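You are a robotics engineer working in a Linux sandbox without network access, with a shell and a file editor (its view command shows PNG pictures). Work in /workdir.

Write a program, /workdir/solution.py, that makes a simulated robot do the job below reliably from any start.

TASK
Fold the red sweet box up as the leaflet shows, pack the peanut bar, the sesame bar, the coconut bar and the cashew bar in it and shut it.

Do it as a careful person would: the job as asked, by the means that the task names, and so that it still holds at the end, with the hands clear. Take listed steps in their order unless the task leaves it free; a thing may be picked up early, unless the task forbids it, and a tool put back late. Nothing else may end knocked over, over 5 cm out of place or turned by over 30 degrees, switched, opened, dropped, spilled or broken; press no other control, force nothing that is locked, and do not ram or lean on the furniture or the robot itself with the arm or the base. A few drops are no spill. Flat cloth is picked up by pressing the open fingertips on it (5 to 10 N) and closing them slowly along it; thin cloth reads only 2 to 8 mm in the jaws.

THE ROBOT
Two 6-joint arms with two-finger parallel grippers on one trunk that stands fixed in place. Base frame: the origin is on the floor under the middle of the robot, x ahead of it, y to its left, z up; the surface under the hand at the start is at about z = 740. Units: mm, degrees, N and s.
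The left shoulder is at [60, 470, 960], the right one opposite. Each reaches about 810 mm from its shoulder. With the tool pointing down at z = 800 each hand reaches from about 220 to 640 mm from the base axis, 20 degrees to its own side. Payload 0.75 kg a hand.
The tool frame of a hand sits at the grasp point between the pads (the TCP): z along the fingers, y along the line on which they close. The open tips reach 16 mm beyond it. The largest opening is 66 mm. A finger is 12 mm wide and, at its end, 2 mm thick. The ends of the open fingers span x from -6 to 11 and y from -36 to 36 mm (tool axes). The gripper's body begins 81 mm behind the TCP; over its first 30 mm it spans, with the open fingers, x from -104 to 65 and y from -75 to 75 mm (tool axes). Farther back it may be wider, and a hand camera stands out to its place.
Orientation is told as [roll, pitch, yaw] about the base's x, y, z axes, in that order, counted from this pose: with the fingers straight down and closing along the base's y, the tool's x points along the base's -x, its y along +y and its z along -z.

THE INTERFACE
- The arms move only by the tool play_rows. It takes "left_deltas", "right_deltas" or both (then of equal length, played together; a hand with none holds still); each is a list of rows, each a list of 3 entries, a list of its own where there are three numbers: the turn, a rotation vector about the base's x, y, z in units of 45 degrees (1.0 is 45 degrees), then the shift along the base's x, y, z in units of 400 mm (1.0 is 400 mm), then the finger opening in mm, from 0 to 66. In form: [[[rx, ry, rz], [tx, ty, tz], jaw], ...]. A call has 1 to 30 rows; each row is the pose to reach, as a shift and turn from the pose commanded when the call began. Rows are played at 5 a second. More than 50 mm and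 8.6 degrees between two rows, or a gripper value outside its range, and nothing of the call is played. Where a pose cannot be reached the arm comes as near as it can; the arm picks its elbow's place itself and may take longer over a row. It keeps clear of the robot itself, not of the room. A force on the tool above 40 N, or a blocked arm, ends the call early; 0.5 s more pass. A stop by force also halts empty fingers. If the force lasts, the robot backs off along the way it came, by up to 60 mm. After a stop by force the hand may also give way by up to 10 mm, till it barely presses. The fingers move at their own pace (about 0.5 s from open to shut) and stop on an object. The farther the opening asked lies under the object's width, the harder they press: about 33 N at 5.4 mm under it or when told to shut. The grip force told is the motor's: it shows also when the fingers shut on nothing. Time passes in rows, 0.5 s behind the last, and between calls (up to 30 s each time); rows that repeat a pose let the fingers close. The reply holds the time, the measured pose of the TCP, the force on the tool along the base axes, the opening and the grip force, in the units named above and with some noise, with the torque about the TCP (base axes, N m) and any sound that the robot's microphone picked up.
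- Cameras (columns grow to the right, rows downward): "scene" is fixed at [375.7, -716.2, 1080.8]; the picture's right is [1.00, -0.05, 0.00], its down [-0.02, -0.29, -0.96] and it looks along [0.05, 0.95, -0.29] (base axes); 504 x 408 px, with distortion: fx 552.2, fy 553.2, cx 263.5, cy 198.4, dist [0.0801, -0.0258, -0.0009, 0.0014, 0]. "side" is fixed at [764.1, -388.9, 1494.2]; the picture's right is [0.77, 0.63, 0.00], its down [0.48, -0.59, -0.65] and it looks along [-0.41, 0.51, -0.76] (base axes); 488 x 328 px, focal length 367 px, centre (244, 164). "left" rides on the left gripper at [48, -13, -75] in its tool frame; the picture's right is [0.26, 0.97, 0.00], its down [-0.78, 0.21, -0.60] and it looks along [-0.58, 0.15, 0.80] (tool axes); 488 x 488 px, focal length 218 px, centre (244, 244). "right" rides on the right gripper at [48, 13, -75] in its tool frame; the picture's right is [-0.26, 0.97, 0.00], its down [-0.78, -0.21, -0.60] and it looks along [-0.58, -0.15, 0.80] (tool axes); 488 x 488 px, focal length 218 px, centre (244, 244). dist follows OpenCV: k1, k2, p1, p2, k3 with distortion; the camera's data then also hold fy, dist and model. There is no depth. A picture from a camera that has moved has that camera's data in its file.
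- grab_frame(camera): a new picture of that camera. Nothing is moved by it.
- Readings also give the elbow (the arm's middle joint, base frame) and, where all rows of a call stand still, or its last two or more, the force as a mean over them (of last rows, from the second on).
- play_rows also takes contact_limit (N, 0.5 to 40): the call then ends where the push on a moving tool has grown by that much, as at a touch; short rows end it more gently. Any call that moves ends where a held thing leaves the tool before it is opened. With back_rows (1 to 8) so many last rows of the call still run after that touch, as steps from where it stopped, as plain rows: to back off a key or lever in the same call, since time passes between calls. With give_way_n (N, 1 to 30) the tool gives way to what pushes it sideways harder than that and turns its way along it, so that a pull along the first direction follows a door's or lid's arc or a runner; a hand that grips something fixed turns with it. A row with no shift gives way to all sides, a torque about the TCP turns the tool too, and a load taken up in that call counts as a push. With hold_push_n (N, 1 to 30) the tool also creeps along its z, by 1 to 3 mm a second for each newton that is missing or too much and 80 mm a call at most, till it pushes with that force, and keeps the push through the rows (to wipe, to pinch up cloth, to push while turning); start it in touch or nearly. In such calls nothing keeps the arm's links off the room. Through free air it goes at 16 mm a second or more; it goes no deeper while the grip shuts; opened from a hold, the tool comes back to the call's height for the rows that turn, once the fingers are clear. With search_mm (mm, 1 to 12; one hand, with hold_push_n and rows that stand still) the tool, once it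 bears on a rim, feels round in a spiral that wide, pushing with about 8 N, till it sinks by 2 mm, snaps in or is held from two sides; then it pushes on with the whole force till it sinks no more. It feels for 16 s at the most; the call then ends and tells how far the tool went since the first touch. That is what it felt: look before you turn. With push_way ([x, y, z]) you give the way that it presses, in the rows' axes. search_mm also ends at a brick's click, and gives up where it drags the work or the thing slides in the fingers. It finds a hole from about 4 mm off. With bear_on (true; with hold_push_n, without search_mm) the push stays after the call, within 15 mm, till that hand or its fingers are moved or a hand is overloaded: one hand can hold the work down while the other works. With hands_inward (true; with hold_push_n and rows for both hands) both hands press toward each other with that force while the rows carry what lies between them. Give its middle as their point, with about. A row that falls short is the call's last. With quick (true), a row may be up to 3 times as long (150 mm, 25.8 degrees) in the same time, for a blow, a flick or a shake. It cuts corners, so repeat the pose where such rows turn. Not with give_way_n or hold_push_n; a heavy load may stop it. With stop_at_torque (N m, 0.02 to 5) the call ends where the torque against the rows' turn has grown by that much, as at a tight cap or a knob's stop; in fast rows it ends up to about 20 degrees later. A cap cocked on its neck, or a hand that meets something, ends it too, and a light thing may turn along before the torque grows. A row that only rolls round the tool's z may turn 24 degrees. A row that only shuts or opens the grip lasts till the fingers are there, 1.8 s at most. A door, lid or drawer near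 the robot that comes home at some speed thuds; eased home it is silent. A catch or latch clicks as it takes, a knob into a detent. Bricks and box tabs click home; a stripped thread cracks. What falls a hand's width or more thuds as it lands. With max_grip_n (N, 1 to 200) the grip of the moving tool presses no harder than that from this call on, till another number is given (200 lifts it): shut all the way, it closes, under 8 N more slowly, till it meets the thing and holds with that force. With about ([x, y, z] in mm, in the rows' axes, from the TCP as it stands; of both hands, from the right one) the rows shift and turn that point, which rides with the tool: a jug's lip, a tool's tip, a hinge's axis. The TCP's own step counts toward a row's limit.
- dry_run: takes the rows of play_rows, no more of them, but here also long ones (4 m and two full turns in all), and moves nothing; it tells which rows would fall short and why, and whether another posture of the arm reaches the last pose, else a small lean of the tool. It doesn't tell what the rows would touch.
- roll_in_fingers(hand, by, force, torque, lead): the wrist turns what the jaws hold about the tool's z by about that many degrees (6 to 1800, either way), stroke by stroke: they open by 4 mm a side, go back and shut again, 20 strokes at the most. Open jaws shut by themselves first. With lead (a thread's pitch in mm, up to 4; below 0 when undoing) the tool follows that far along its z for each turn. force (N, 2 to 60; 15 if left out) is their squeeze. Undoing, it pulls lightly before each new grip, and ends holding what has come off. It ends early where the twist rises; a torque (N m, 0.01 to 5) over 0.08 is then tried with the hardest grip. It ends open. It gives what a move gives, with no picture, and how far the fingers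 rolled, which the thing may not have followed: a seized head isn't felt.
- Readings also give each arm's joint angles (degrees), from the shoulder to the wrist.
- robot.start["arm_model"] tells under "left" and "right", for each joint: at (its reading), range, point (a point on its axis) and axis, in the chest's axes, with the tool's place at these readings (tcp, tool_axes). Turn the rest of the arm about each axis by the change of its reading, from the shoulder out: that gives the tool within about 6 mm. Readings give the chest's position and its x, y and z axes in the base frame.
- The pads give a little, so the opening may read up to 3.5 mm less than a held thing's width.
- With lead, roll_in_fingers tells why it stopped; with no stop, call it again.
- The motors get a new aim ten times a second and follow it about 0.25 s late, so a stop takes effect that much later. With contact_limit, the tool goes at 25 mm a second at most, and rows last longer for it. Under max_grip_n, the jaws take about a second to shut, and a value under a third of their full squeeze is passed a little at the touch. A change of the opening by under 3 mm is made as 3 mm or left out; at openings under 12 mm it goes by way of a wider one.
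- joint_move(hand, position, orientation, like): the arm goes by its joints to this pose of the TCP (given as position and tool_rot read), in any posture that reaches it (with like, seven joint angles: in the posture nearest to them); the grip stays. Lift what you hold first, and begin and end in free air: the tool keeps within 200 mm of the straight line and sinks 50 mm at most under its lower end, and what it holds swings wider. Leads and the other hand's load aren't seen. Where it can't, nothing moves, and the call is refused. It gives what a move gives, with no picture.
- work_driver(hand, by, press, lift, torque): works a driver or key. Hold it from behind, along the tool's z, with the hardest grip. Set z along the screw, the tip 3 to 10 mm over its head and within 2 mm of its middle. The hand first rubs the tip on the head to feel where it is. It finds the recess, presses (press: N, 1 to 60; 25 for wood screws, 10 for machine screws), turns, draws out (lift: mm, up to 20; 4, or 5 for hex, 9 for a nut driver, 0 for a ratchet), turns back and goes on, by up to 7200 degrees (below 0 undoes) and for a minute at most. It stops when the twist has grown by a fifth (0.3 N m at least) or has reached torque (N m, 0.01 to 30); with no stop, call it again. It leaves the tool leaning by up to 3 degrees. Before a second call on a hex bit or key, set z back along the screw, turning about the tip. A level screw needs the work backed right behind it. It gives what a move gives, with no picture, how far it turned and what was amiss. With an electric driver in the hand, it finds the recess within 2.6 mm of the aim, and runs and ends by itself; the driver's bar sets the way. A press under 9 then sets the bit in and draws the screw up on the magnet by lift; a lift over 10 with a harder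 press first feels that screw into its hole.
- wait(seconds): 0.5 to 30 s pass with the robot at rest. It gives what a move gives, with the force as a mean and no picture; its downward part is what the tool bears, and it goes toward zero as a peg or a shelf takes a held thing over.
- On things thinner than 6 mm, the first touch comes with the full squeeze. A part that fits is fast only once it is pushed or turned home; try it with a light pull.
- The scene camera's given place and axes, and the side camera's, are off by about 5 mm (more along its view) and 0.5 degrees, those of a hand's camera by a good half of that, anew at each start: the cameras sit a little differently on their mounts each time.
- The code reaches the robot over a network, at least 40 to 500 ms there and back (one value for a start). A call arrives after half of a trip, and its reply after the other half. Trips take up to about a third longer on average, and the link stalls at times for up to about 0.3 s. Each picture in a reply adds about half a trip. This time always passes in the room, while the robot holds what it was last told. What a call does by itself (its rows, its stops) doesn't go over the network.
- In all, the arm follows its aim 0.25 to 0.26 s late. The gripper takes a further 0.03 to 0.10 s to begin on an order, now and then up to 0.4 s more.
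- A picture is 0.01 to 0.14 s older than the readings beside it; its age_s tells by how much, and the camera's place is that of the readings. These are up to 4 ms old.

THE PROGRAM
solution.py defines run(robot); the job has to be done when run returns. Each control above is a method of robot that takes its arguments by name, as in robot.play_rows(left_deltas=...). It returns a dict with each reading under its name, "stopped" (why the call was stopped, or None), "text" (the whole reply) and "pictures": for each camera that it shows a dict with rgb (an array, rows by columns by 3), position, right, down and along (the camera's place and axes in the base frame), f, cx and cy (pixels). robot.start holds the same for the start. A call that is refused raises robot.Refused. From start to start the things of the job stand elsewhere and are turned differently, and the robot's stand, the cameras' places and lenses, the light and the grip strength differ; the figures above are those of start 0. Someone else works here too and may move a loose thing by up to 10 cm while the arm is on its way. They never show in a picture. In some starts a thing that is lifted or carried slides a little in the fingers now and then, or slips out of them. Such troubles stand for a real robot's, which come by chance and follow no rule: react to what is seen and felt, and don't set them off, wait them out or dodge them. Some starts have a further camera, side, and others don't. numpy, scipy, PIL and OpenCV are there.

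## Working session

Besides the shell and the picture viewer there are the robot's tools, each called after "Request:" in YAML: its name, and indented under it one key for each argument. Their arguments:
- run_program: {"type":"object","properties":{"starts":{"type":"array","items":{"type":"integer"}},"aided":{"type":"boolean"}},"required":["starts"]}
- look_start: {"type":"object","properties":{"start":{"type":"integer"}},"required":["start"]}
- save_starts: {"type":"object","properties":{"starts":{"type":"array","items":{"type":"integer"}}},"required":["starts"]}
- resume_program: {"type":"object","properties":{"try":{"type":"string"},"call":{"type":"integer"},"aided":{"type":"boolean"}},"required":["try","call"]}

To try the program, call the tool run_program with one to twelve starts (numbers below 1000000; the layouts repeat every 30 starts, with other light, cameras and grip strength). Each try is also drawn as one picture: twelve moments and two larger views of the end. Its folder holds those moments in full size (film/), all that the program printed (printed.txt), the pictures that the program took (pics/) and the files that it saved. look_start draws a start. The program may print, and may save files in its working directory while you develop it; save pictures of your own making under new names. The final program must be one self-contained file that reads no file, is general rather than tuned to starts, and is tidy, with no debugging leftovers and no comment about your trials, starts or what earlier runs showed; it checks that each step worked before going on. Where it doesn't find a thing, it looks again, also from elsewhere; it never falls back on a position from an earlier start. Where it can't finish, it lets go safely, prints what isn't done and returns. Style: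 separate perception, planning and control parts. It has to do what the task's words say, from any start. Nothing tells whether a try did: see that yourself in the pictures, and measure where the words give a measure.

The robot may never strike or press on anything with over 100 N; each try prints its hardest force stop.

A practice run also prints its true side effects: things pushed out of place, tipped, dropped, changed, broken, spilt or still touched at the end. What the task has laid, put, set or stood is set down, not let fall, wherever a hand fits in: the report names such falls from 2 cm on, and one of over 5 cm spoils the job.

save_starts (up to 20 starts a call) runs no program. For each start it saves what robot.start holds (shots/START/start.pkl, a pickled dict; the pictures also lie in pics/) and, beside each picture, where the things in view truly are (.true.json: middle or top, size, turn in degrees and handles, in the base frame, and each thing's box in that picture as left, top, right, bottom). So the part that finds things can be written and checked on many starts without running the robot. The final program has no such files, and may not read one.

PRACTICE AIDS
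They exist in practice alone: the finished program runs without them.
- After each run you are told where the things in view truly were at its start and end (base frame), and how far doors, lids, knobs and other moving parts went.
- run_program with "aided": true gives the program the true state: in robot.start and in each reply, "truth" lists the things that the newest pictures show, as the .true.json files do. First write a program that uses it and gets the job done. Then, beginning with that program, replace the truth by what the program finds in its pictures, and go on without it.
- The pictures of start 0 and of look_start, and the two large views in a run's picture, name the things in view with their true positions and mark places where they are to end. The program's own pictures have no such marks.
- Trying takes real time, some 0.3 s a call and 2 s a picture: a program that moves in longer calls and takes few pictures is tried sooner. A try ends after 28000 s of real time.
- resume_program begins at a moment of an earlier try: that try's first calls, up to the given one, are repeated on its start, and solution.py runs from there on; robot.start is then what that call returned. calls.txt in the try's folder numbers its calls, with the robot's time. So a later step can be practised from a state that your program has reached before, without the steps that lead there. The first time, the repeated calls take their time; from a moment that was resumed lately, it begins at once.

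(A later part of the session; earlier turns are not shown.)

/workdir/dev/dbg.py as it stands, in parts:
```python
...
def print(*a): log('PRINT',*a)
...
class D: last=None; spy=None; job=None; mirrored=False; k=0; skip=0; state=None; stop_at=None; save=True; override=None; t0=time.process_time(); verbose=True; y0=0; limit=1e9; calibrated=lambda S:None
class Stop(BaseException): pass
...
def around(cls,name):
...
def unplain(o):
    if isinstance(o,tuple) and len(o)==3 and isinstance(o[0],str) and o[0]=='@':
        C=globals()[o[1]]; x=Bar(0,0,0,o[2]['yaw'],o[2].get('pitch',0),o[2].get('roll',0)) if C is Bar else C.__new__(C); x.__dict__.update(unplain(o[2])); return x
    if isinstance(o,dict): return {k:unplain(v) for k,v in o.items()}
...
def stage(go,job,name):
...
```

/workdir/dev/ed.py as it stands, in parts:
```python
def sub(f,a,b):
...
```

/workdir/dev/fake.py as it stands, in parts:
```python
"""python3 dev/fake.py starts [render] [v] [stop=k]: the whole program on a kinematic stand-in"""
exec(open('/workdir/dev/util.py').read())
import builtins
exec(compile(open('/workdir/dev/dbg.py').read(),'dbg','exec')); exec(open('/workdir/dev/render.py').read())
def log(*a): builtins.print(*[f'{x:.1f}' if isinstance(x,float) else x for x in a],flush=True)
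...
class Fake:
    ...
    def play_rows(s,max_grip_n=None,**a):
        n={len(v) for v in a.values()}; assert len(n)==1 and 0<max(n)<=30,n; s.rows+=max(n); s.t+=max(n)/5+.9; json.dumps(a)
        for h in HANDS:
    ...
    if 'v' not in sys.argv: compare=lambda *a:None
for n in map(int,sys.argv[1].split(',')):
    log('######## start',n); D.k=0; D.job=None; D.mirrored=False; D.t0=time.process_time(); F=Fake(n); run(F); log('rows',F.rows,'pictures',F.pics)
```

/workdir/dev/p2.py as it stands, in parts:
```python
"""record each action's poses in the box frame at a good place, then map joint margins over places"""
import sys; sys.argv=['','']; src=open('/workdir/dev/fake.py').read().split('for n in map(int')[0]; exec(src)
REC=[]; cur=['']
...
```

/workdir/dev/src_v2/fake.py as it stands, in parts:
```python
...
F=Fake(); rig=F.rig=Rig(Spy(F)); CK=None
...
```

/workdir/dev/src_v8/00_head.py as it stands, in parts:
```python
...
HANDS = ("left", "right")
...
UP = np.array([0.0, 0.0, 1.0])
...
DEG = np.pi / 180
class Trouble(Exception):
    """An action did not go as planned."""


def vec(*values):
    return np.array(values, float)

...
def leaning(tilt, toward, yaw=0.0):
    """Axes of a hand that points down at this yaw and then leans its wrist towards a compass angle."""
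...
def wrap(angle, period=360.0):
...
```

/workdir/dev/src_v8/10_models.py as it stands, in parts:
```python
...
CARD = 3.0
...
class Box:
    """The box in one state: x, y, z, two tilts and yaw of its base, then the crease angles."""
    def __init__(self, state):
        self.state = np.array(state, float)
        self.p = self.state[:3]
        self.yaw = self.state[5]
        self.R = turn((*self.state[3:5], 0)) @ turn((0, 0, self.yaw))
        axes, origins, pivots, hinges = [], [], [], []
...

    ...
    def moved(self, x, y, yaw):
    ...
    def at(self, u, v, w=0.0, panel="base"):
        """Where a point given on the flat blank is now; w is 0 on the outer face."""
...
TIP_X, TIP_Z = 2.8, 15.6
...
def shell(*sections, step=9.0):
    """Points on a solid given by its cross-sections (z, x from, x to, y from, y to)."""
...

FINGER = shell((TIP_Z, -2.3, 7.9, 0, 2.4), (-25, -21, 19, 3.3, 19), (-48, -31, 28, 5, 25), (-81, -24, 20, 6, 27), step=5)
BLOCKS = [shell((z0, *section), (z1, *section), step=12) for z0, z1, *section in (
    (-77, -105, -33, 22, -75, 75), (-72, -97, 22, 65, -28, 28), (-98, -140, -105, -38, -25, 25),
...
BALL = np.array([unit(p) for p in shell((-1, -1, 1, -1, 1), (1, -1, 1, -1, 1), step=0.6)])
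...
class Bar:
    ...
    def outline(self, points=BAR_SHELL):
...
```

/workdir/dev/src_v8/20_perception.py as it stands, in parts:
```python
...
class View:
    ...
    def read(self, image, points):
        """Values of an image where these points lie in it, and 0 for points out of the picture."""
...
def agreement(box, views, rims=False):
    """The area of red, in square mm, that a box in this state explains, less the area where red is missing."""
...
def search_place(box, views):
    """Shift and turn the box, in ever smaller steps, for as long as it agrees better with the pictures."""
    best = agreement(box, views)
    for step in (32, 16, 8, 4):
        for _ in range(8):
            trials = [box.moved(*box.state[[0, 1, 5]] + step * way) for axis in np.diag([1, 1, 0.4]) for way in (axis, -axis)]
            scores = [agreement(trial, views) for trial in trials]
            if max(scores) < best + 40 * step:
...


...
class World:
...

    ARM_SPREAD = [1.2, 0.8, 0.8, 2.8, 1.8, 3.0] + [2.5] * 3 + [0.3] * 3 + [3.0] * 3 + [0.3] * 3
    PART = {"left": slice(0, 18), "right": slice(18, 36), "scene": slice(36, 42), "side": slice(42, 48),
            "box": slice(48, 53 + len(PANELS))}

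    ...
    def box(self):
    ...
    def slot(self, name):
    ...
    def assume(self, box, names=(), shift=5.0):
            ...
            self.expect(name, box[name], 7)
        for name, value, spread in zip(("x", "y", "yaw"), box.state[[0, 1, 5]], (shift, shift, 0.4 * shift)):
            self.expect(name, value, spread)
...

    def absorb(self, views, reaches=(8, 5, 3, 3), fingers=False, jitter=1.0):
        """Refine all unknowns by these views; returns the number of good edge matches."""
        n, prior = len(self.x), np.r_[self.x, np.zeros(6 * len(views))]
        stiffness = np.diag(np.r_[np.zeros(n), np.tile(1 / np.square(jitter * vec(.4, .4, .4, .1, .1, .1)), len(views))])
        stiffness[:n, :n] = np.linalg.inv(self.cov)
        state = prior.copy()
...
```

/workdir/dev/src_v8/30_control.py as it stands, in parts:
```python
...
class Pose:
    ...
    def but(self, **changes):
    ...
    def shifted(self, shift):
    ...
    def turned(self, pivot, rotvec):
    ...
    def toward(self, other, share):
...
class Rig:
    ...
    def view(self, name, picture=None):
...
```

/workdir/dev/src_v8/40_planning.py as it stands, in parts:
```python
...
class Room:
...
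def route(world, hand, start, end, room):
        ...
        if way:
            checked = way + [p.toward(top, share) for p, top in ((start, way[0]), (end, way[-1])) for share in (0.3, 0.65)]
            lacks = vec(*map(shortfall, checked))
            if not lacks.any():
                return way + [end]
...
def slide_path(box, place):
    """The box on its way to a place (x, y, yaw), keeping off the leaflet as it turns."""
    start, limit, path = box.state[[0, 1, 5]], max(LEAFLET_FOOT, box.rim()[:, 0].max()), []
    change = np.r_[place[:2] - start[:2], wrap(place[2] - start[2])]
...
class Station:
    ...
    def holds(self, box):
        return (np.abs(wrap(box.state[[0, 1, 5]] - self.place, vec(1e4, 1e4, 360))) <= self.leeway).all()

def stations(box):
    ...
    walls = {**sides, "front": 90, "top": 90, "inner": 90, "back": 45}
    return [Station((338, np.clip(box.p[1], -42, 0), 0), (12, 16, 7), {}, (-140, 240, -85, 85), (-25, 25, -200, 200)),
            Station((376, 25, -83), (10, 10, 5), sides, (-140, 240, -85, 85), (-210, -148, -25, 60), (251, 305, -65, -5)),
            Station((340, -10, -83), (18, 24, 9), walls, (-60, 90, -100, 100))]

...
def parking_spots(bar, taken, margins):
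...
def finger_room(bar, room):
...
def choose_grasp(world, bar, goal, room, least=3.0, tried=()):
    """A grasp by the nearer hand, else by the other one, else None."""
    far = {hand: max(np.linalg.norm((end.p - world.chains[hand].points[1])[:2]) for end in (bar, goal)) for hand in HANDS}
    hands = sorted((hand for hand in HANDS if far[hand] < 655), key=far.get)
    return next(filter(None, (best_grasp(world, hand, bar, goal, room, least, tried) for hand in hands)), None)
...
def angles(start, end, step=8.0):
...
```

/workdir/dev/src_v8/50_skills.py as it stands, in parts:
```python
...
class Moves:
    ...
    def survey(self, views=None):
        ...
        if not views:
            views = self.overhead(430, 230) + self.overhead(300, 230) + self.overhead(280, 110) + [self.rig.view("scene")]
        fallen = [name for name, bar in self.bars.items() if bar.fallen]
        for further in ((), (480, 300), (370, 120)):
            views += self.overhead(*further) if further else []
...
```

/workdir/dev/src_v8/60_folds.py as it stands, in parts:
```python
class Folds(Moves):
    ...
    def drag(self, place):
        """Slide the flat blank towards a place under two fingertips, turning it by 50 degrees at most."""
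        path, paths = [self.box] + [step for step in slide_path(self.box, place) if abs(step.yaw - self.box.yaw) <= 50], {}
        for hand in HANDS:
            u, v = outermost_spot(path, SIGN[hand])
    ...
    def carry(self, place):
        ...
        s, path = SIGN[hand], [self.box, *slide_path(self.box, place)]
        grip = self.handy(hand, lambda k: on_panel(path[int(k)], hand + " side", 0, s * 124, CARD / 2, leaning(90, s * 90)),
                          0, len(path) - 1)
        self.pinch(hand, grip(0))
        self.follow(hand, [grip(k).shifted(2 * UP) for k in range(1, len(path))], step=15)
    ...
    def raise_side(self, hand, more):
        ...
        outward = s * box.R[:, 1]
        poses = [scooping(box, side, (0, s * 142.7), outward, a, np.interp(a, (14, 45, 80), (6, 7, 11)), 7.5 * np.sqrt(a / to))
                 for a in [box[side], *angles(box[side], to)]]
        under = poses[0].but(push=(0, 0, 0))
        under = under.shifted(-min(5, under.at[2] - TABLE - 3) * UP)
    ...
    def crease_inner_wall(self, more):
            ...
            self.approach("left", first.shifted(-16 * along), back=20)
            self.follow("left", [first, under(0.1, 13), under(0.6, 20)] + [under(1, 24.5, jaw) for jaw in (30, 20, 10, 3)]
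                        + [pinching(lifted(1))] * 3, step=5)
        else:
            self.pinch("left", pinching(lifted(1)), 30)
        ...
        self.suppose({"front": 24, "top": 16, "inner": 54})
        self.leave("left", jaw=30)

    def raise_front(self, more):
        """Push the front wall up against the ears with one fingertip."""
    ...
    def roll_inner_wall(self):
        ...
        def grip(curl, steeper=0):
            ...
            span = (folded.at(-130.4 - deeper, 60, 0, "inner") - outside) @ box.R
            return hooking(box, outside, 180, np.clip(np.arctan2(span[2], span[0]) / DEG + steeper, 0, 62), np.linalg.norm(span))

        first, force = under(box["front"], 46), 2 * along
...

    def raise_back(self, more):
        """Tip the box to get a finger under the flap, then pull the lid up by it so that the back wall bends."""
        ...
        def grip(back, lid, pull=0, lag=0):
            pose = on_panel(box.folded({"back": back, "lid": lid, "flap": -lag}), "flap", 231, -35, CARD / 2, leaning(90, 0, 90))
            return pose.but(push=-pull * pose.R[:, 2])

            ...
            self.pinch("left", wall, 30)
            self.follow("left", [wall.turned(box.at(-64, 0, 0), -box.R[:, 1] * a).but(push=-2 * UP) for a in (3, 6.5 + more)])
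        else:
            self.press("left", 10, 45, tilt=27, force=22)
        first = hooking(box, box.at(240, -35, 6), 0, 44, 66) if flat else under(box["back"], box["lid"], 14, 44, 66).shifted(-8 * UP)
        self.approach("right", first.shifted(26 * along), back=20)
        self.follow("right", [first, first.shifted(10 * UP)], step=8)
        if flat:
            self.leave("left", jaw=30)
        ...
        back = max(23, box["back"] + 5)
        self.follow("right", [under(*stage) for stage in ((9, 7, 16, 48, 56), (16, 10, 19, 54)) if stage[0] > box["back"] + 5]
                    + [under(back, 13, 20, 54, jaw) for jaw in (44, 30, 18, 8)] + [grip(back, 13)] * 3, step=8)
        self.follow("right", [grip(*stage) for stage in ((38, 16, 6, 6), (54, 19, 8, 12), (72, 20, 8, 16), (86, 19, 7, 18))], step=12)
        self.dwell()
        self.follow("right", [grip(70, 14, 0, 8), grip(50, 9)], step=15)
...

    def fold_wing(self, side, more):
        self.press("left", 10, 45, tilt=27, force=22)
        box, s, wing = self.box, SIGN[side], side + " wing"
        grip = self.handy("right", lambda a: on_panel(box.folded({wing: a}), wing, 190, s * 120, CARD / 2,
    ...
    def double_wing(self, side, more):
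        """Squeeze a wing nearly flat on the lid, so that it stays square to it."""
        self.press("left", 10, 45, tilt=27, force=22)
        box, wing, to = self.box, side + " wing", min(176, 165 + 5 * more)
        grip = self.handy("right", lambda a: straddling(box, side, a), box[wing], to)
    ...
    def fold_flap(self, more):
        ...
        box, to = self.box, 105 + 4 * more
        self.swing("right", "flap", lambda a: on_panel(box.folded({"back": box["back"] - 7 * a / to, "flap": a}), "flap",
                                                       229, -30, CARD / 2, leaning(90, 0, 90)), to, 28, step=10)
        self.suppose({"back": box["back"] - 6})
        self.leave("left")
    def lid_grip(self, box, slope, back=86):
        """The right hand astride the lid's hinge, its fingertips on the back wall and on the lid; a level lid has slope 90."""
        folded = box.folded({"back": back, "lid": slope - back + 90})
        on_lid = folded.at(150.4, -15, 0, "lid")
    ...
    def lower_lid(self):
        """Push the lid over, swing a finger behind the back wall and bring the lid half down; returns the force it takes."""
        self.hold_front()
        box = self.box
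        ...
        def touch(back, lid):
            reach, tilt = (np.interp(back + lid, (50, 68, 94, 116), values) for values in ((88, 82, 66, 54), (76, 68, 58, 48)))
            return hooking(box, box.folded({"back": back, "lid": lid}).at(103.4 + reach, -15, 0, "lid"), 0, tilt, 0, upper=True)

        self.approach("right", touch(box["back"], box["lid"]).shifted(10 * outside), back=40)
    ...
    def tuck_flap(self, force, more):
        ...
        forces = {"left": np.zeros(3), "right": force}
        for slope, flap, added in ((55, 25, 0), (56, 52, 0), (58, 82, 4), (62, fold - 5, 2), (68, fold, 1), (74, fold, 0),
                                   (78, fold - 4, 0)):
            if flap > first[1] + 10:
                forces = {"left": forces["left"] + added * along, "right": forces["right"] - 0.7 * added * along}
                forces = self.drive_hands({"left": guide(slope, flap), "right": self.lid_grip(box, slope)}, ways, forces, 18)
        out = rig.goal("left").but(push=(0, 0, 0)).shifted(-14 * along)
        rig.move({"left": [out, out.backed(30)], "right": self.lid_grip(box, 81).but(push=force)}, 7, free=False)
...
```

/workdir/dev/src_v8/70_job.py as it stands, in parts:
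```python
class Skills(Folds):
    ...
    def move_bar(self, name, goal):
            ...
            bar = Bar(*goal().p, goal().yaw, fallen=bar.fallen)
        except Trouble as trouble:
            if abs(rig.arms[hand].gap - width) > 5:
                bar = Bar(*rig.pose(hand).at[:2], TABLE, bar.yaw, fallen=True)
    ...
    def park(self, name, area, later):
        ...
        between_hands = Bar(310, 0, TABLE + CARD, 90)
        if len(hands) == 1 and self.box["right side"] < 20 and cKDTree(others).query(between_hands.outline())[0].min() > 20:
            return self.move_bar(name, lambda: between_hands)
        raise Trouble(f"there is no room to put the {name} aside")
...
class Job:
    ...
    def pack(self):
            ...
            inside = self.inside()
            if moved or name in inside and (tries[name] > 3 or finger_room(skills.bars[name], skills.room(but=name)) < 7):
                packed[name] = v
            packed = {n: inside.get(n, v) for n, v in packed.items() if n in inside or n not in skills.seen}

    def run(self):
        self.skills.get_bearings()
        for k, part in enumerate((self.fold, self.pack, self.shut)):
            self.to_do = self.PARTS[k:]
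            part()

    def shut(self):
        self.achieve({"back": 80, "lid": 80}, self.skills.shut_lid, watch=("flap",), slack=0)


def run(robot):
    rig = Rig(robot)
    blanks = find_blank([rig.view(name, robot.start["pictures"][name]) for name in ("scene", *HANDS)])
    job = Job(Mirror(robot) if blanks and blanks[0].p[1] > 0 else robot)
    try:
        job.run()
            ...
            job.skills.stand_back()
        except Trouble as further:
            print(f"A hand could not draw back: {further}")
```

```bash
cd /workdir && export OMP_NUM_THREADS=1 OPENBLAS_NUM_THREADS=1; python3 - <<'E'
exec(open('dev/ed.py').read())
sub('dev/fake.py',"s.t+=max(n)/5+.9; json.dumps(a)","s.t+=max(n)/5+.9; json.dumps(a); s.sum=getattr(s,'sum',0)+sum(abs(vec(*r,*t,j)).sum() for v in a.values() for r,t,j in v)")
sub('dev/fake.py',"log('rows',F.rows,'pictures',F.pics)","log('rows',F.rows,'pictures',F.pics,'sum',f'{F.sum:.3f}')")
E
python3 dev/fake.py 5,10 | grep "^rows"
python3 - <<'E'
exec(open('/workdir/dev/ed.py').read())
sub('src/10_models.py','''FINGER = shell((TIP_Z, -2.3, 7.9, 0, 2.4), (-25, -21, 19, 3.3, 19), (-48, -31, 28, 5, 25), (-81, -24, 20, 6, 27), step=5)''',
'''FINGER = shell((TIP_Z, -2.3, 7.9, 0, 2.4), (-25, -21, 19, 3.3, 19), (-48, -31, 28, 5, 25), (-81, -24, 20, 6, 27),
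               step=5)''')
f='src/20_perception.py'
sub(f,'''    best = agreement(box, views)
    for step in (32, 16, 8, 4):
        for _ in range(8):
            trials = [box.moved(*box.state[[0, 1, 5]] + step * way) for axis in np.diag([1, 1, 0.4]) for way in (axis, -axis)]
''','''    best, ways = agreement(box, views), [way for axis in np.diag([1, 1, 0.4]) for way in (axis, -axis)]
    for step in (32, 16, 8, 4):
        for _ in range(8):
            trials = [box.moved(*box.place + step * way) for way in ways]
''')
sub(f,'''        stiffness = np.diag(np.r_[np.zeros(n), np.tile(1 / np.square(jitter * vec(.4, .4, .4, .1, .1, .1)), len(views))])
''','''        stiffness = np.diag(np.r_[np.zeros(n), np.tile(self.VIEW_SPREAD ** -2, len(views))])
''')
sub(f,'fingers=False, jitter=1.0):','fingers=False):')
sub(f,'''    PART = {"left"''','''    VIEW_SPREAD = vec(0.4, 0.4, 0.4, 0.1, 0.1, 0.1)
    PART = {"left"''')
sub(f,'box.state[[0, 1, 5]], (shift','box.place, (shift')
sub('src/10_models.py','''        self.p = self.state[:3]
        self.yaw = self.state[5]
''','''        self.p, self.yaw, self.place = self.state[:3], self.state[5], self.state[[0, 1, 5]]
''')
f='src/40_planning.py'
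sub(f,'''            checked = way + [p.toward(top, share) for p, top in ((start, way[0]), (end, way[-1])) for share in (0.3, 0.65)]
            lacks = vec(*map(shortfall, checked))
''','''            rising = [p.toward(top, share) for p, top in ((start, way[0]), (end, way[-1])) for share in (0.3, 0.65)]
            lacks = vec(*map(shortfall, way + rising))
''')
sub(f,'start, limit, path = box.state[[0, 1, 5]],','start, limit, path = box.place,')
sub(f,'wrap(box.state[[0, 1, 5]] - self.place','wrap(box.place - self.place')
sub(f,'''    return [Station((338, np.clip(box.p[1], -42, 0), 0), (12, 16, 7), {}, (-140, 240, -85, 85), (-25, 25, -200, 200)),
            Station((376, 25, -83), (10, 10, 5), sides, (-140, 240, -85, 85), (-210, -148, -25, 60), (251, 305, -65, -5)),
''','''    blank = (-140, 240, -85, 85)
    return [Station((338, np.clip(box.p[1], -42, 0), 0), (12, 16, 7), {}, blank, (-25, 25, -200, 200)),
            Station((376, 25, -83), (10, 10, 5), sides, blank, (-210, -148, -25, 60), (251, 305, -65, -5)),
''')
sub(f,'''    far = {hand: max(np.linalg.norm((end.p - world.chains[hand].points[1])[:2]) for end in (bar, goal)) for hand in HANDS}
''','''    far = {hand: max(np.linalg.norm((end.p - chain.points[1])[:2]) for end in (bar, goal))
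           for hand, chain in world.chains.items()}
''')
sub('src/50_skills.py','''            views = self.overhead(430, 230) + self.overhead(300, 230) + self.overhead(280, 110) + [self.rig.view("scene")]
''','''            views = self.overhead(430, 230) + self.overhead(300, 230) + self.overhead(280, 110)
            views.append(self.rig.view("scene"))
''')
f='src/60_folds.py'
sub(f,'''        path, paths = [self.box] + [step for step in slide_path(self.box, place) if abs(step.yaw - self.box.yaw) <= 50], {}
''','''        path = [self.box] + [step for step in slide_path(self.box, place) if abs(step.yaw - self.box.yaw) <= 50]
        paths = {}
''')
sub(f,'''        grip = self.handy(hand, lambda k: on_panel(path[int(k)], hand + " side", 0, s * 124, CARD / 2, leaning(90, s * 90)),
                          0, len(path) - 1)
''','''        side, R = hand + " side", leaning(90, s * 90)
        grip = self.handy(hand, lambda k: on_panel(path[int(k)], side, 0, s * 124, CARD / 2, R), 0, len(path) - 1)
''')
sub(f,'''        poses = [scooping(box, side, (0, s * 142.7), outward, a, np.interp(a, (14, 45, 80), (6, 7, 11)), 7.5 * np.sqrt(a / to))
                 for a in [box[side], *angles(box[side], to)]]
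''','''        poses = [scooping(box, side, (0, s * 142.7), outward, a, depth=np.interp(a, (14, 45, 80), (6, 7, 11)),
                          force=7.5 * np.sqrt(a / to)) for a in [box[side], *angles(box[side], to)]]
''')
sub(f,'''            self.follow("left", [first, under(0.1, 13), under(0.6, 20)] + [under(1, 24.5, jaw) for jaw in (30, 20, 10, 3)]
                        + [pinching(lifted(1))] * 3, step=5)
''','''            self.follow("left", [first, under(0.1, 13), under(0.6, 20)]
                        + [under(1, 24.5, jaw) for jaw in (30, 20, 10, 3)] + [pinching(lifted(1))] * 3, step=5)
''')
sub(f,'''            return hooking(box, outside, 180, np.clip(np.arctan2(span[2], span[0]) / DEG + steeper, 0, 62), np.linalg.norm(span))
''','''            tilt = np.clip(np.arctan2(span[2], span[0]) / DEG + steeper, 0, 62)
            return hooking(box, outside, 180, tilt, np.linalg.norm(span))
''')
sub(f,'''            pose = on_panel(box.folded({"back": back, "lid": lid, "flap": -lag}), "flap", 231, -35, CARD / 2, leaning(90, 0, 90))
''','''            folded = box.folded({"back": back, "lid": lid, "flap": -lag})
            pose = on_panel(folded, "flap", 231, -35, CARD / 2, leaning(90, 0, 90))
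''')
sub(f,'''            self.follow("left", [wall.turned(box.at(-64, 0, 0), -box.R[:, 1] * a).but(push=-2 * UP) for a in (3, 6.5 + more)])
        else:
            self.press("left", 10, 45, tilt=27, force=22)
        first = hooking(box, box.at(240, -35, 6), 0, 44, 66) if flat else under(box["back"], box["lid"], 14, 44, 66).shifted(-8 * UP)
''','''            self.follow("left", [wall.turned(box.at(-64, 0, 0), -box.R[:, 1] * a).but(push=-2 * UP)
                                 for a in (3, 6.5 + more)])
            first = hooking(box, box.at(240, -35, 6), 0, 44, 66)
        else:
            self.hold_base()
            first = under(box["back"], box["lid"], 14, 44, 66).shifted(-8 * UP)
''')
sub(f,'''            self.leave("left", jaw=30)
            self.press("left", 10, 45, tilt=27, force=22)
''','''            self.leave("left", jaw=30)
            self.hold_base()
''')
sub(f,'''        self.follow("right", [under(*stage) for stage in ((9, 7, 16, 48, 56), (16, 10, 19, 54)) if stage[0] > box["back"] + 5]
                    + [under(back, 13, 20, 54, jaw) for jaw in (44, 30, 18, 8)] + [grip(back, 13)] * 3, step=8)
        self.follow("right", [grip(*stage) for stage in ((38, 16, 6, 6), (54, 19, 8, 12), (72, 20, 8, 16), (86, 19, 7, 18))], step=12)
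''','''        lifting = [under(*stage) for stage in ((9, 7, 16, 48, 56), (16, 10, 19, 54)) if stage[0] > box["back"] + 5]
        closing = [under(back, 13, 20, 54, jaw) for jaw in (44, 30, 18, 8)] + [grip(back, 13)] * 3
        pulling = [grip(*stage) for stage in ((38, 16, 6, 6), (54, 19, 8, 12), (72, 20, 8, 16), (86, 19, 7, 18))]
        self.follow("right", lifting + closing, step=8)
        self.follow("right", pulling, step=12)
''')
sub(f,'''    def raise_back(self, more):''','''    def hold_base(self):
        self.press("left", 10, 45, tilt=27, force=22)

    def raise_back(self, more):''')
sub(f,'''    def fold_wing(self, side, more):
        self.press("left", 10, 45, tilt=27, force=22)
''','''    def fold_wing(self, side, more):
        self.hold_base()
''')
sub(f,'''so that it stays square to it."""
        self.press("left", 10, 45, tilt=27, force=22)
''','''so that it stays square to it."""
        self.hold_base()
''')
sub(f,'''        self.swing("right", "flap", lambda a: on_panel(box.folded({"back": box["back"] - 7 * a / to, "flap": a}), "flap",
                                                       229, -30, CARD / 2, leaning(90, 0, 90)), to, 28, step=10)
''','''
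        def grip(angle):
            folded = box.folded({"back": box["back"] - 7 * angle / to, "flap": angle})
            return on_panel(folded, "flap", 229, -30, CARD / 2, leaning(90, 0, 90))

        self.swing("right", "flap", grip, to, 28, step=10)
''')
sub(f,'''        """The right hand astride the lid's hinge, its fingertips on the back wall and on the lid; a level lid has slope 90."""
''','''        """The right hand with one fingertip on the back wall and one on the lid, which is level at slope 90."""
''')
sub(f,'''        """Push the lid over, swing a finger behind the back wall and bring the lid half down; returns the force it takes."""
''','''        """Push the lid over, swing a finger behind the back wall and bring the lid half down; returns the force."""
''')
sub(f,'''            reach, tilt = (np.interp(back + lid, (50, 68, 94, 116), values) for values in ((88, 82, 66, 54), (76, 68, 58, 48)))
            return hooking(box, box.folded({"back": back, "lid": lid}).at(103.4 + reach, -15, 0, "lid"), 0, tilt, 0, upper=True)
''','''            reach = np.interp(back + lid, (50, 68, 94, 116), (88, 82, 66, 54))
            tilt = np.interp(back + lid, (50, 68, 94, 116), (76, 68, 58, 48))
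            on_lid = box.folded({"back": back, "lid": lid}).at(103.4 + reach, -15, 0, "lid")
            return hooking(box, on_lid, 0, tilt, 0, upper=True)
''')
sub(f,'''        for slope, flap, added in ((55, 25, 0), (56, 52, 0), (58, 82, 4), (62, fold - 5, 2), (68, fold, 1), (74, fold, 0),
                                   (78, fold - 4, 0)):
''','''        for slope, flap, added in ((55, 25, 0), (56, 52, 0), (58, 82, 4), (62, fold - 5, 2), (68, fold, 1),
                                   (74, fold, 0), (78, fold - 4, 0)):
''')
sub(f,'''                forces = self.drive_hands({"left": guide(slope, flap), "right": self.lid_grip(box, slope)}, ways, forces, 18)
''','''                poses = {"left": guide(slope, flap), "right": self.lid_grip(box, slope)}
                forces = self.drive_hands(poses, ways, forces, most=18)
''')
f='src/70_job.py'
sub(f,'''        if len(hands) == 1 and self.box["right side"] < 20 and cKDTree(others).query(between_hands.outline())[0].min() > 20:
''','''        vacant = self.box["right side"] < 20 and cKDTree(others).query(between_hands.outline())[0].min() > 20
        if len(hands) == 1 and vacant:
''')
sub(f,'''            if moved or name in inside and (tries[name] > 3 or finger_room(skills.bars[name], skills.room(but=name)) < 7):
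''','''            cramped = name in inside and (tries[name] > 3 or finger_room(skills.bars[name], skills.room(but=name)) < 7)
            if moved or cramped:
''')
E
awk 'length>120 {print FILENAME":"FNR":"$0}' src/*.py; grep -n "jitter=\|state\[\[0, 1, 5\]\]" src/*.py; python3 dev/fake.py 5,10 | grep "^rows"
```

```text
rows 3828 pictures 216 sum 108347.565
rows 3856 pictures 215 sum 105079.927
src/10_models.py:79:        self.p, self.yaw, self.place = self.state[:3], self.state[5], self.state[[0, 1, 5]]
src/20_perception.py:496:    def place(self, view, jitter=np.zeros(6)):
rows 3828 pictures 216 sum 108347.565
rows 3856 pictures 215 sum 105079.927
```

```bash
cd /workdir && export OMP_NUM_THREADS=1 OPENBLAS_NUM_THREADS=1; python3 - <<'E'
exec(open('/workdir/dev/ed.py').read())
sub('dev/dbg.py',"if C is Bar else C.__new__(C);","if C is Bar else Box(o[2]['state']) if C is Box else C.__new__(C);")
sub('src/00_head.py','''    """An action did not go as planned."""
''','''    """An action did not go as planned."""


SETBACKS = (Trouble, ValueError)  # the second is what numpy raises when a fit has nothing to go on
''')
f='src/70_job.py'
sub(f,'''        except Trouble as trouble:
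            print(f"Trouble in''','''        except SETBACKS as trouble:
            print(f"Trouble in''')
sub(f,'''    except Trouble as trouble:
        print(f"Giving up''','''    except SETBACKS as trouble:
        print(f"Giving up''')
sub(f,'''        except Trouble as further:''','''        except SETBACKS as further:''')
sub(f,'''    def run(self):
        self.skills.get_bearings()
        for k, part in enumerate((self.fold, self.pack, self.shut)):
            self.to_do = self.PARTS[k:]
            part()

    def shut(self):
        self.achieve({"back": 80, "lid": 80}, self.skills.shut_lid, watch=("flap",), slack=0)
''','''    def shut(self):
        self.achieve({"back": 80, "lid": 80}, self.skills.shut_lid, watch=("flap",), slack=0)

    def run(self):
        self.skills.get_bearings()
        for k, part in enumerate((self.fold, self.pack, self.shut)):
            self.to_do = self.PARTS[k:]
            part()
''')
E
sed -n 116,280p src/20_perception.py; sleep 420; python3 dev/fsum.py tmp/g1.txt tmp/g2.txt | grep -v "\] \[\] $" | cut -c1-200; grep -c "^END" tmp/g1.txt tmp/g2.txt
```

```text
def rim_axes(box):
    """For each rim point: along the rim, into the inner face, and out of the panel."""
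    axes = box.axes[RIM_PANEL]
    tangent, face = np.einsum("nij,nj->ni", axes[:, :, :2], RIM[:, 3:5]), axes[:, :, 2]
    return tangent, face, np.cross(tangent, face)


def outline_edges(box, view, reach):
    """Match the outline of the box against the red in the picture.

    Returns the panels, points, picture normals, matched pixels and weights of the matches.
    """
    outer, (tangent, face, outward) = box.rim(0), rim_axes(box)
    inner_seen = (((view.eye - outer) * face).sum(1) > CARD / 2)[:, None]
    near, far = outer + face * CARD * inner_seen, outer + face * CARD * ~inner_seen
    rim_seen = ((view.eye - outer) * outward).sum(1) > 0
    rim_lit = (rim_seen & (outward[:, 2] > np.where(inner_seen, face, -face)[:, 2] - 0.3))[:, None]
    points = np.where(rim_lit, far, near)
    pixels, normals, scale = across(view, points, tangent, np.where(rim_lit, near, points - outward))
    dark_rim = np.where(rim_seen, np.abs(((view.project(far) - pixels) * normals).sum(1)), 0)[:, None]
    i = np.nonzero(in_sight(box, view, points) & (scale > 0.12))[0]
    for beyond in (1.0, 3.0):
        i = i[box.first_hit(view.eye, view.rays(pixels[i] + normals[i] * (dark_rim[i] + beyond)))[0] < 0]
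    steps, lines = search_lines(pixels[i], normals[i], reach)
    red = sample(view.red, lines)
    behind = sample(view.clear, lines[:, 12:] + (normals[i] * dark_rim[i])[:, None])
    allowed = (red[:, :-12] > 0.5) & (red[:, 12:] < 0.5) & (behind > 0.5)
    shift, found = steepest_fall(sample(view.redness, lines), allowed, steps, 6)
    i, shift = i[found], shift[found]
    return RIM_PANEL[i], points[i], normals[i], pixels[i] + normals[i] * shift[:, None], np.minimum(1, scale[i] * 4 / 3)


def cut_rims(box, view):
    """The rim points where the picture should show the card's cut, which is not red, with red on both sides."""
    points, (tangent, face, outward) = box.rim(), rim_axes(box)
    sight = view.eye - points
    distance = np.linalg.norm(sight, axis=1)
    width = CARD * (sight * outward).sum(1) / distance ** 2 * view.focal[0]
    pixels, normals, scale = across(view, points, tangent, points + face)
    i = np.nonzero(CUT & (width > 0.8) & (width < 8) & (scale > 0.2) & (points[:, 2] > TABLE + 6))[0]
    i = i[in_sight(box, view, points[i])]
    for side in (-1, 1):
        i = i[box.first_hit(view.eye, view.rays(pixels[i] + side * normals[i] * (width[i, None] / 2 + 2)))[0] >= 0]
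    return RIM_PANEL[i], points[i], normals[i], pixels[i], np.minimum(1, scale[i])


def rim_edges(box, view, reach):
    """Match cut rims that lie before other panels against the grooves in the red; returns as outline_edges does."""
    panel, points, normals, pixels, weight = cut_rims(box, view)
    steps, lines = search_lines(pixels, normals, reach)
    groove = sample(view.groove, lines)
    peak = (groove * (1 - 0.5 * (steps / steps[-1]) ** 2)).argmax(1)
    depth = groove[np.arange(len(peak)), peak]
    share = np.maximum(groove - 0.5 * depth[:, None], 0) * (np.abs(steps - steps[peak, None]) < 4)
    shift = share @ steps / (share.sum(1) + 1e-9)
    i = (depth > 0.25) & (np.abs(shift) < reach)
    return panel[i], points[i], normals[i], pixels[i] + normals[i] * shift[i, None], 0.5 * weight[i]


def finger_edges(view, p, R, reach):
    """Match the ends of the open fingers against the dark shapes in their own camera's picture."""
    s, points, tangents, inward = SIGN[view.name], [], [], []
    for side, near_x, far_x in ((-s, 13.7, -3.2), (s, 12.9, -5.9)):
        corners = [vec(x, side * view.gap / 2, z) for x, z in ((near_x, 0), (7.9, TIP_Z), (-2.3, TIP_Z), (far_x, 0))]
        for a, b in zip(corners, corners[1:]):
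            for t in np.linspace(0.2, 0.8, 7):
                points.append(a + (b - a) * t)
                tangents.append(unit(b - a))
                inward.append(vec(TIP_X, a[1], 5))
    points = np.array(points) @ R.T + p
    pixels, normals, _ = across(view, points, np.array(tangents) @ R.T, np.array(inward) @ R.T + p)
    steps, lines = search_lines(pixels, normals, reach)
    light = sample(view.light, lines)
    allowed = (light[:, :-12] < 1.3 * view.dark) & (light[:, 12:] > 1.7 * light[:, :-12])
    shift, found = steepest_fall(-light, allowed, steps, 12)
    return points[found], normals[found], (pixels + normals * shift[:, None])[found]


def find_blank(views):
    """The flat blank, by matching its shape to the red on the table: the best fit and the best one end for end.

    The list is empty if no blank is seen.
    """
    cell, half, fits = 5.0, 60, []
    table = lattice(np.arange(-100, 900, cell), np.arange(-700, 700, cell), TABLE + CARD)
    votes = np.float32(sum(view.read(view.evidence, table) * (0.3 if view.name in HANDS else 1) for view in views))
    for yaw in range(-180, 180, 3):
        shape = np.zeros((2 * half + 1, 2 * half + 1), np.uint8)
        for outline in OUTLINES:
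            corners = outline @ turn((0, 0, yaw))[:2, :2].T / cell + half
            cv2.fillConvexPoly(shape, np.int32(corners * 16), 1, shift=4)
        pattern = 2.0 * shape - cv2.dilate(shape, np.ones((7, 7), np.uint8))
        pattern[cv2.erode(shape, np.ones((9, 9), np.uint8)) > 0] = 0.3
        score = cv2.filter2D(votes, -1, np.float32(pattern), borderType=cv2.BORDER_CONSTANT)
        k = np.unravel_index(score.argmax(), score.shape)
        fits.append((score[k], *table[k][:2], yaw))
    best = max(fits)
    blanks = [FLAT.moved(*fit[1:]) for fit in (best, max(fit for fit in fits if cosd(fit[3] - best[3]) < 0))]
    return blanks if agreement(blanks[0], views) > 0.25 * BLANK_AREA else []


def agreement(box, views, rims=False):
    """The area of red, in square mm, that a box in this state explains, less the area where red is missing."""
    total, panels = 0.0, np.split(box.rim(), np.flatnonzero(np.diff(RIM_PANEL)) + 1)
    for view in views:
        mask = view.silhouette(panels)
        total += cv2.mean(view.evidence, mask)[0] * cv2.countNonZero(mask) * view.pixel ** 2
        if rims and view.name in HANDS:
            total += 50 * (sample(view.groove, cut_rims(box, view)[3]) - 0.15).sum()
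    return total


def search_place(box, views):
    """Shift and turn the box, in ever smaller steps, for as long as it agrees better with the pictures."""
    best, ways = agreement(box, views), [way for axis in np.diag([1, 1, 0.4]) for way in (axis, -axis)]
    for step in (32, 16, 8, 4):
        for _ in range(8):
            trials = [box.moved(*box.place + step * way) for way in ways]
            scores = [agreement(trial, views) for trial in trials]
            if max(scores) < best + 40 * step:
                break
            box, best = trials[np.argmax(scores)], max(scores)
    return box


def displaced(box, views):
    """The box at another place, if the views clearly show it there; else None."""
    found = search_place(box, views)
    return found if found.off(box) > 12 and agreement(found, views) > agreement(box, views) + 2000 else None


def search_angles(box, views, names):
    """Try each of these creases all through its range, also against the next one, and keep what agrees best."""
    guess, slots = box.state, [5 + INDEX[name] for name in names]
    axis = dict(zip(names, np.eye(len(guess))[slots]))
    ways = list(axis.values()) + [axis[a] - axis[b] for a in names for b in names
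                                  if CARRIED_BY[INDEX[b], INDEX[a]] and a != b]

    def worth(state):
        return agreement(Box(state), views, rims=True) - 100 * np.log1p(((state - guess) / 10) ** 2).sum()

    state, least = guess, np.minimum(guess[slots], 0) - 13
    for steps in (np.arange(-96, 61, 6), np.arange(-9, 10, 3)):
        for way in ways:
            trials = [s for s in state + steps[:, None] * way if ((s[slots] > least) & (s[slots] < 115)).all()]
            state = max(trials, key=worth, default=state)
    return Box(state)


def flap_tucked(box, view):
    """Whether the front wall's lit top shows below a darker flap, as it does once the flap is behind the wall."""
    def shades(u, w):
        points = lattice(u, np.linspace(-70, 70, 29), w) @ box.R.T + box.p
        red = view.read(view.red, points) > 0.5
        return np.ma.median(np.ma.array(view.read(view.light, points), mask=~red), 0).compressed()

    profile, wall = shades(np.arange(-40, -67, -1), 44), shades([-64], 22)
    if len(profile) < 10 or not len(wall):
        return True
    return (profile - np.minimum.accumulate(profile)).max() > 0.3 * (0.85 * profile.max() - wall[0])


def bar_pattern():
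1086 p 24 drags 0 carry 0 ['END n=504 t=792 cpu=40'] ['Trouble in park: there is no room to put the cashew bar aside', 'Giving up, because the box cannot be brought to a place where it can be folded. 
('lock_front', 'approach', 'left', 'hand') 50 starts; worst [(-2, '1016'), (-2, '1017'), (-2, '1018')]
('lock_front', 'leave', 'left', 'hand') 50 starts; worst [(-13, '1016'), (-13, '1017'), (-13, '1018')]
('move_bar', 'lay_down', 'left', 'bar') 34 starts; worst [(-4, '1018'), (-4, '1019'), (-4, '1023')]
('move_bar', 'lay_down', 'right', 'bar') 14 starts; worst [(-4, '1017'), (-4, '1020'), (-4, '1021')]
('move_bar', 'move_bar', 'left', 'bar') 48 starts; worst [(-4, '1017'), (-4, '1018'), (-4, '1019')]
('move_bar', 'move_bar', 'right', 'bar') 49 starts; worst [(-4, '1016'), (-4, '1017'), (-4, '1018')]
('move_bar', 'move_bar', 'right', 'stand') 1 starts; worst [(-1, '1017')]
('move_bar', 'travel', 'right', 'limit5') 1 starts; worst [(-3, '1021')]
('park', 'follow', 'left', 'stand') 1 starts; worst [(-1, '1033')]
('park', 'lay_down', 'left', 'stand') 1 starts; worst [(-1, '1033')]
('park', 'move_bar', 'left', 'bar') 43 starts; worst [(-4, '1017'), (-4, '1018'), (-4, '1019')]
('park', 'move_bar', 'right', 'bar') 20 starts; worst [(-4, '1016'), (-4, '1017'), (-4, '1019')]
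tmp/g1.txt:25
tmp/g2.txt:24
```

```bash
cd /workdir && sed -n '/start 1086/,/^END/p' tmp/g2.txt | grep -v "? call" | cut -c1-200 | head -14
```

```text
######## start 1086
LAYOUT [364  67] 44 [(441, 364, -160), (331, 370, 82), (243, -147, -1), (561, -92, -24)] 229
mirrored True
23 survey {'pean': (441, -364, 740, 160), 'sesa': (331, -370, 740, -82), 'coco': (243, 147, 740, 1), 'cash': (561, 92, 740, 24)}
  errors [0. 0. 0. 0. 0. 0.] [0. 0. 0. 0. 0. 0.]
  tip errors [-0.  0. -0.] [-0.  0. -0.] [ 0. -0. -0.] [ 0. -0. -0.]
=== 1 break_edge left n=23 t=39 cpu=1
23 >> park coconut bar
   laid coconut bar [ 272. -200.  740.] 0 in box [-251.6 -130.2   -0. ] HIGH 28
44 >> park cashew bar
PRINT Trouble in park: there is no room to put the cashew bar aside
57 survey {'pean': (441, -364, 740, 160), 'sesa': (331, -370, 740, -82), 'coco': (272, 199, 740, 0), 'cash': (561, 92, 740, 24)}
64 >> park cashew bar
PRINT Trouble in park: there is no room to put the cashew bar aside
```

```bash
cd /workdir && export OMP_NUM_THREADS=1; cat > dev/t10.py <<'E'
import sys
src=open('/workdir/dev/fake.py').read(); a=src.index('for n in map(int')
exec(src[:a])
@around(Skills,'park')
def _(go,S,name,area,later):
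    bar, others = S.bars[name], np.vstack([BALL, *(b.outline() for n, b in S.bars.items() if n != name)])
    hands = [hand for hand in HANDS if best_grasp(S.world, hand, bar, bar, S.room())]
    spots=parking_spots(bar, (area, S.cluttered, others[:, :2]), (22, 12, 34))
    log(name,hands,[(int(s.p[0]),int(s.p[1]),int(s.yaw),bool(choose_grasp(S.world, bar, s, S.room())),bool(choose_grasp(S.world, s, slot(later, 0), Room(later, others), 10))) for s in spots[:24]],len(spots))
    try: go()
    except Trouble as t: log(t); raise Stop()
D.stop_at=2
exec(src[a:])
E
python3 dev/t10.py 1086 | grep -v "? call" | cut -c1-1200
```

```text
Traceback (most recent call last):
  File "/workdir/dev/t10.py", line 13, in <module>
    exec(src[a:])
         ~~~^^^^
TypeError: slice indices must be integers or None or have an __index__ method
```

```bash
cd /workdir && ls && wc -l src/* && cat build.sh && cat fk.sh && python3 dev/fsum.py tmp/g1.txt tmp/g2.txt | grep -v "\] \[\] $" | head -20
```

```text
__pycache__
build.sh
dev
fk.sh
lg.sh
mont.py
o.sh
pics
runs
shots
solution.py
src
st.sh
start0
tmp
    85 src/00_head.py
   263 src/10_models.py
   634 src/20_perception.py
   313 src/30_control.py
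   304 src/40_planning.py
   197 src/50_skills.py
   391 src/60_folds.py
   238 src/70_job.py
  2425 total
#!/bin/bash
# build.sh "python settings" [checkpoints...] : debug build;  build.sh clean : the plain program
cd /workdir
if [ "$1" = clean ]; then cat src/[0-8]*.py > solution.py; else
{ cat src/[0-8]*.py dev/dbg.py; python3 - "${@:2}" <<'P'
import base64,sys,pickle,os
CK={}
for f in sys.argv[1:]:
    d,n=os.path.split(f); t=[float(l.split()[1]) for l in open(d+'/calls.txt') if l.split()[0]==n[:-3]][0]
    CK[t]=(f,base64.b64encode(open(f,'rb').read()))
print('CK=%r'%CK)
d=pickle.load(open('/workdir/shots/2/start.pkl','rb')); print('MODEL=%r'%base64.b64encode(pickle.dumps({k:v for k,v in d.items() if k not in('pictures','truth')})))
P
echo "$1"; } > solution.py; fi; python3 -m py_compile solution.py
#!/bin/bash
export OMP_NUM_THREADS=1 OPENBLAS_NUM_THREADS=1; cd /workdir
(python3 dev/fake.py $1 ${@:3} > tmp/f1.txt 2>&1 &  python3 dev/fake.py $2 ${@:3} > tmp/f2.txt 2>&1; wait); python3 dev/fsum.py tmp/f1.txt tmp/f2.txt
1086 p 24 drags 0 carry 0 ['END n=504 t=792 cpu=40'] ['Trouble in park: there is no room to put the cashew bar aside', 'Giving up, because the box cannot be brought to a place where it can be folded. Not '] 
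('lock_front', 'approach', 'left', 'hand') 56 starts; worst [(-2, '1016'), (-2, '1017'), (-2, '1018')]
('lock_front', 'leave', 'left', 'hand') 56 starts; worst [(-13, '1016'), (-13, '1017'), (-13, '1018')]
('move_bar', 'lay_down', 'left', 'bar') 40 starts; worst [(-4, '1018'), (-4, '1019'), (-4, '1023')]
('move_bar', 'lay_down', 'right', 'bar') 15 starts; worst [(-4, '1017'), (-4, '1020'), (-4, '1021')]
('move_bar', 'move_bar', 'left', 'bar') 55 starts; worst [(-4, '1017'), (-4, '1018'), (-4, '1019')]
('move_bar', 'move_bar', 'right', 'bar') 55 starts; worst [(-4, '1016'), (-4, '1017'), (-4, '1018')]
('move_bar', 'move_bar', 'right', 'stand') 1 starts; worst [(-1, '1017')]
('move_bar', 'travel', 'right', 'limit5') 1 starts; worst [(-3, '1021')]
('park', 'follow', 'left', 'stand') 1 starts; worst [(-1, '1033')]
('park', 'lay_down', 'left', 'stand') 1 starts; worst [(-1, '1033')]
('park', 'move_bar', 'left', 'bar') 48 starts; worst [(-4, '1017'), (-4, '1018'), (-4, '1019')]
('park', 'move_bar', 'right', 'bar') 24 starts; worst [(-4, '1016'), (-4, '1017'), (-4, '1019')]
```

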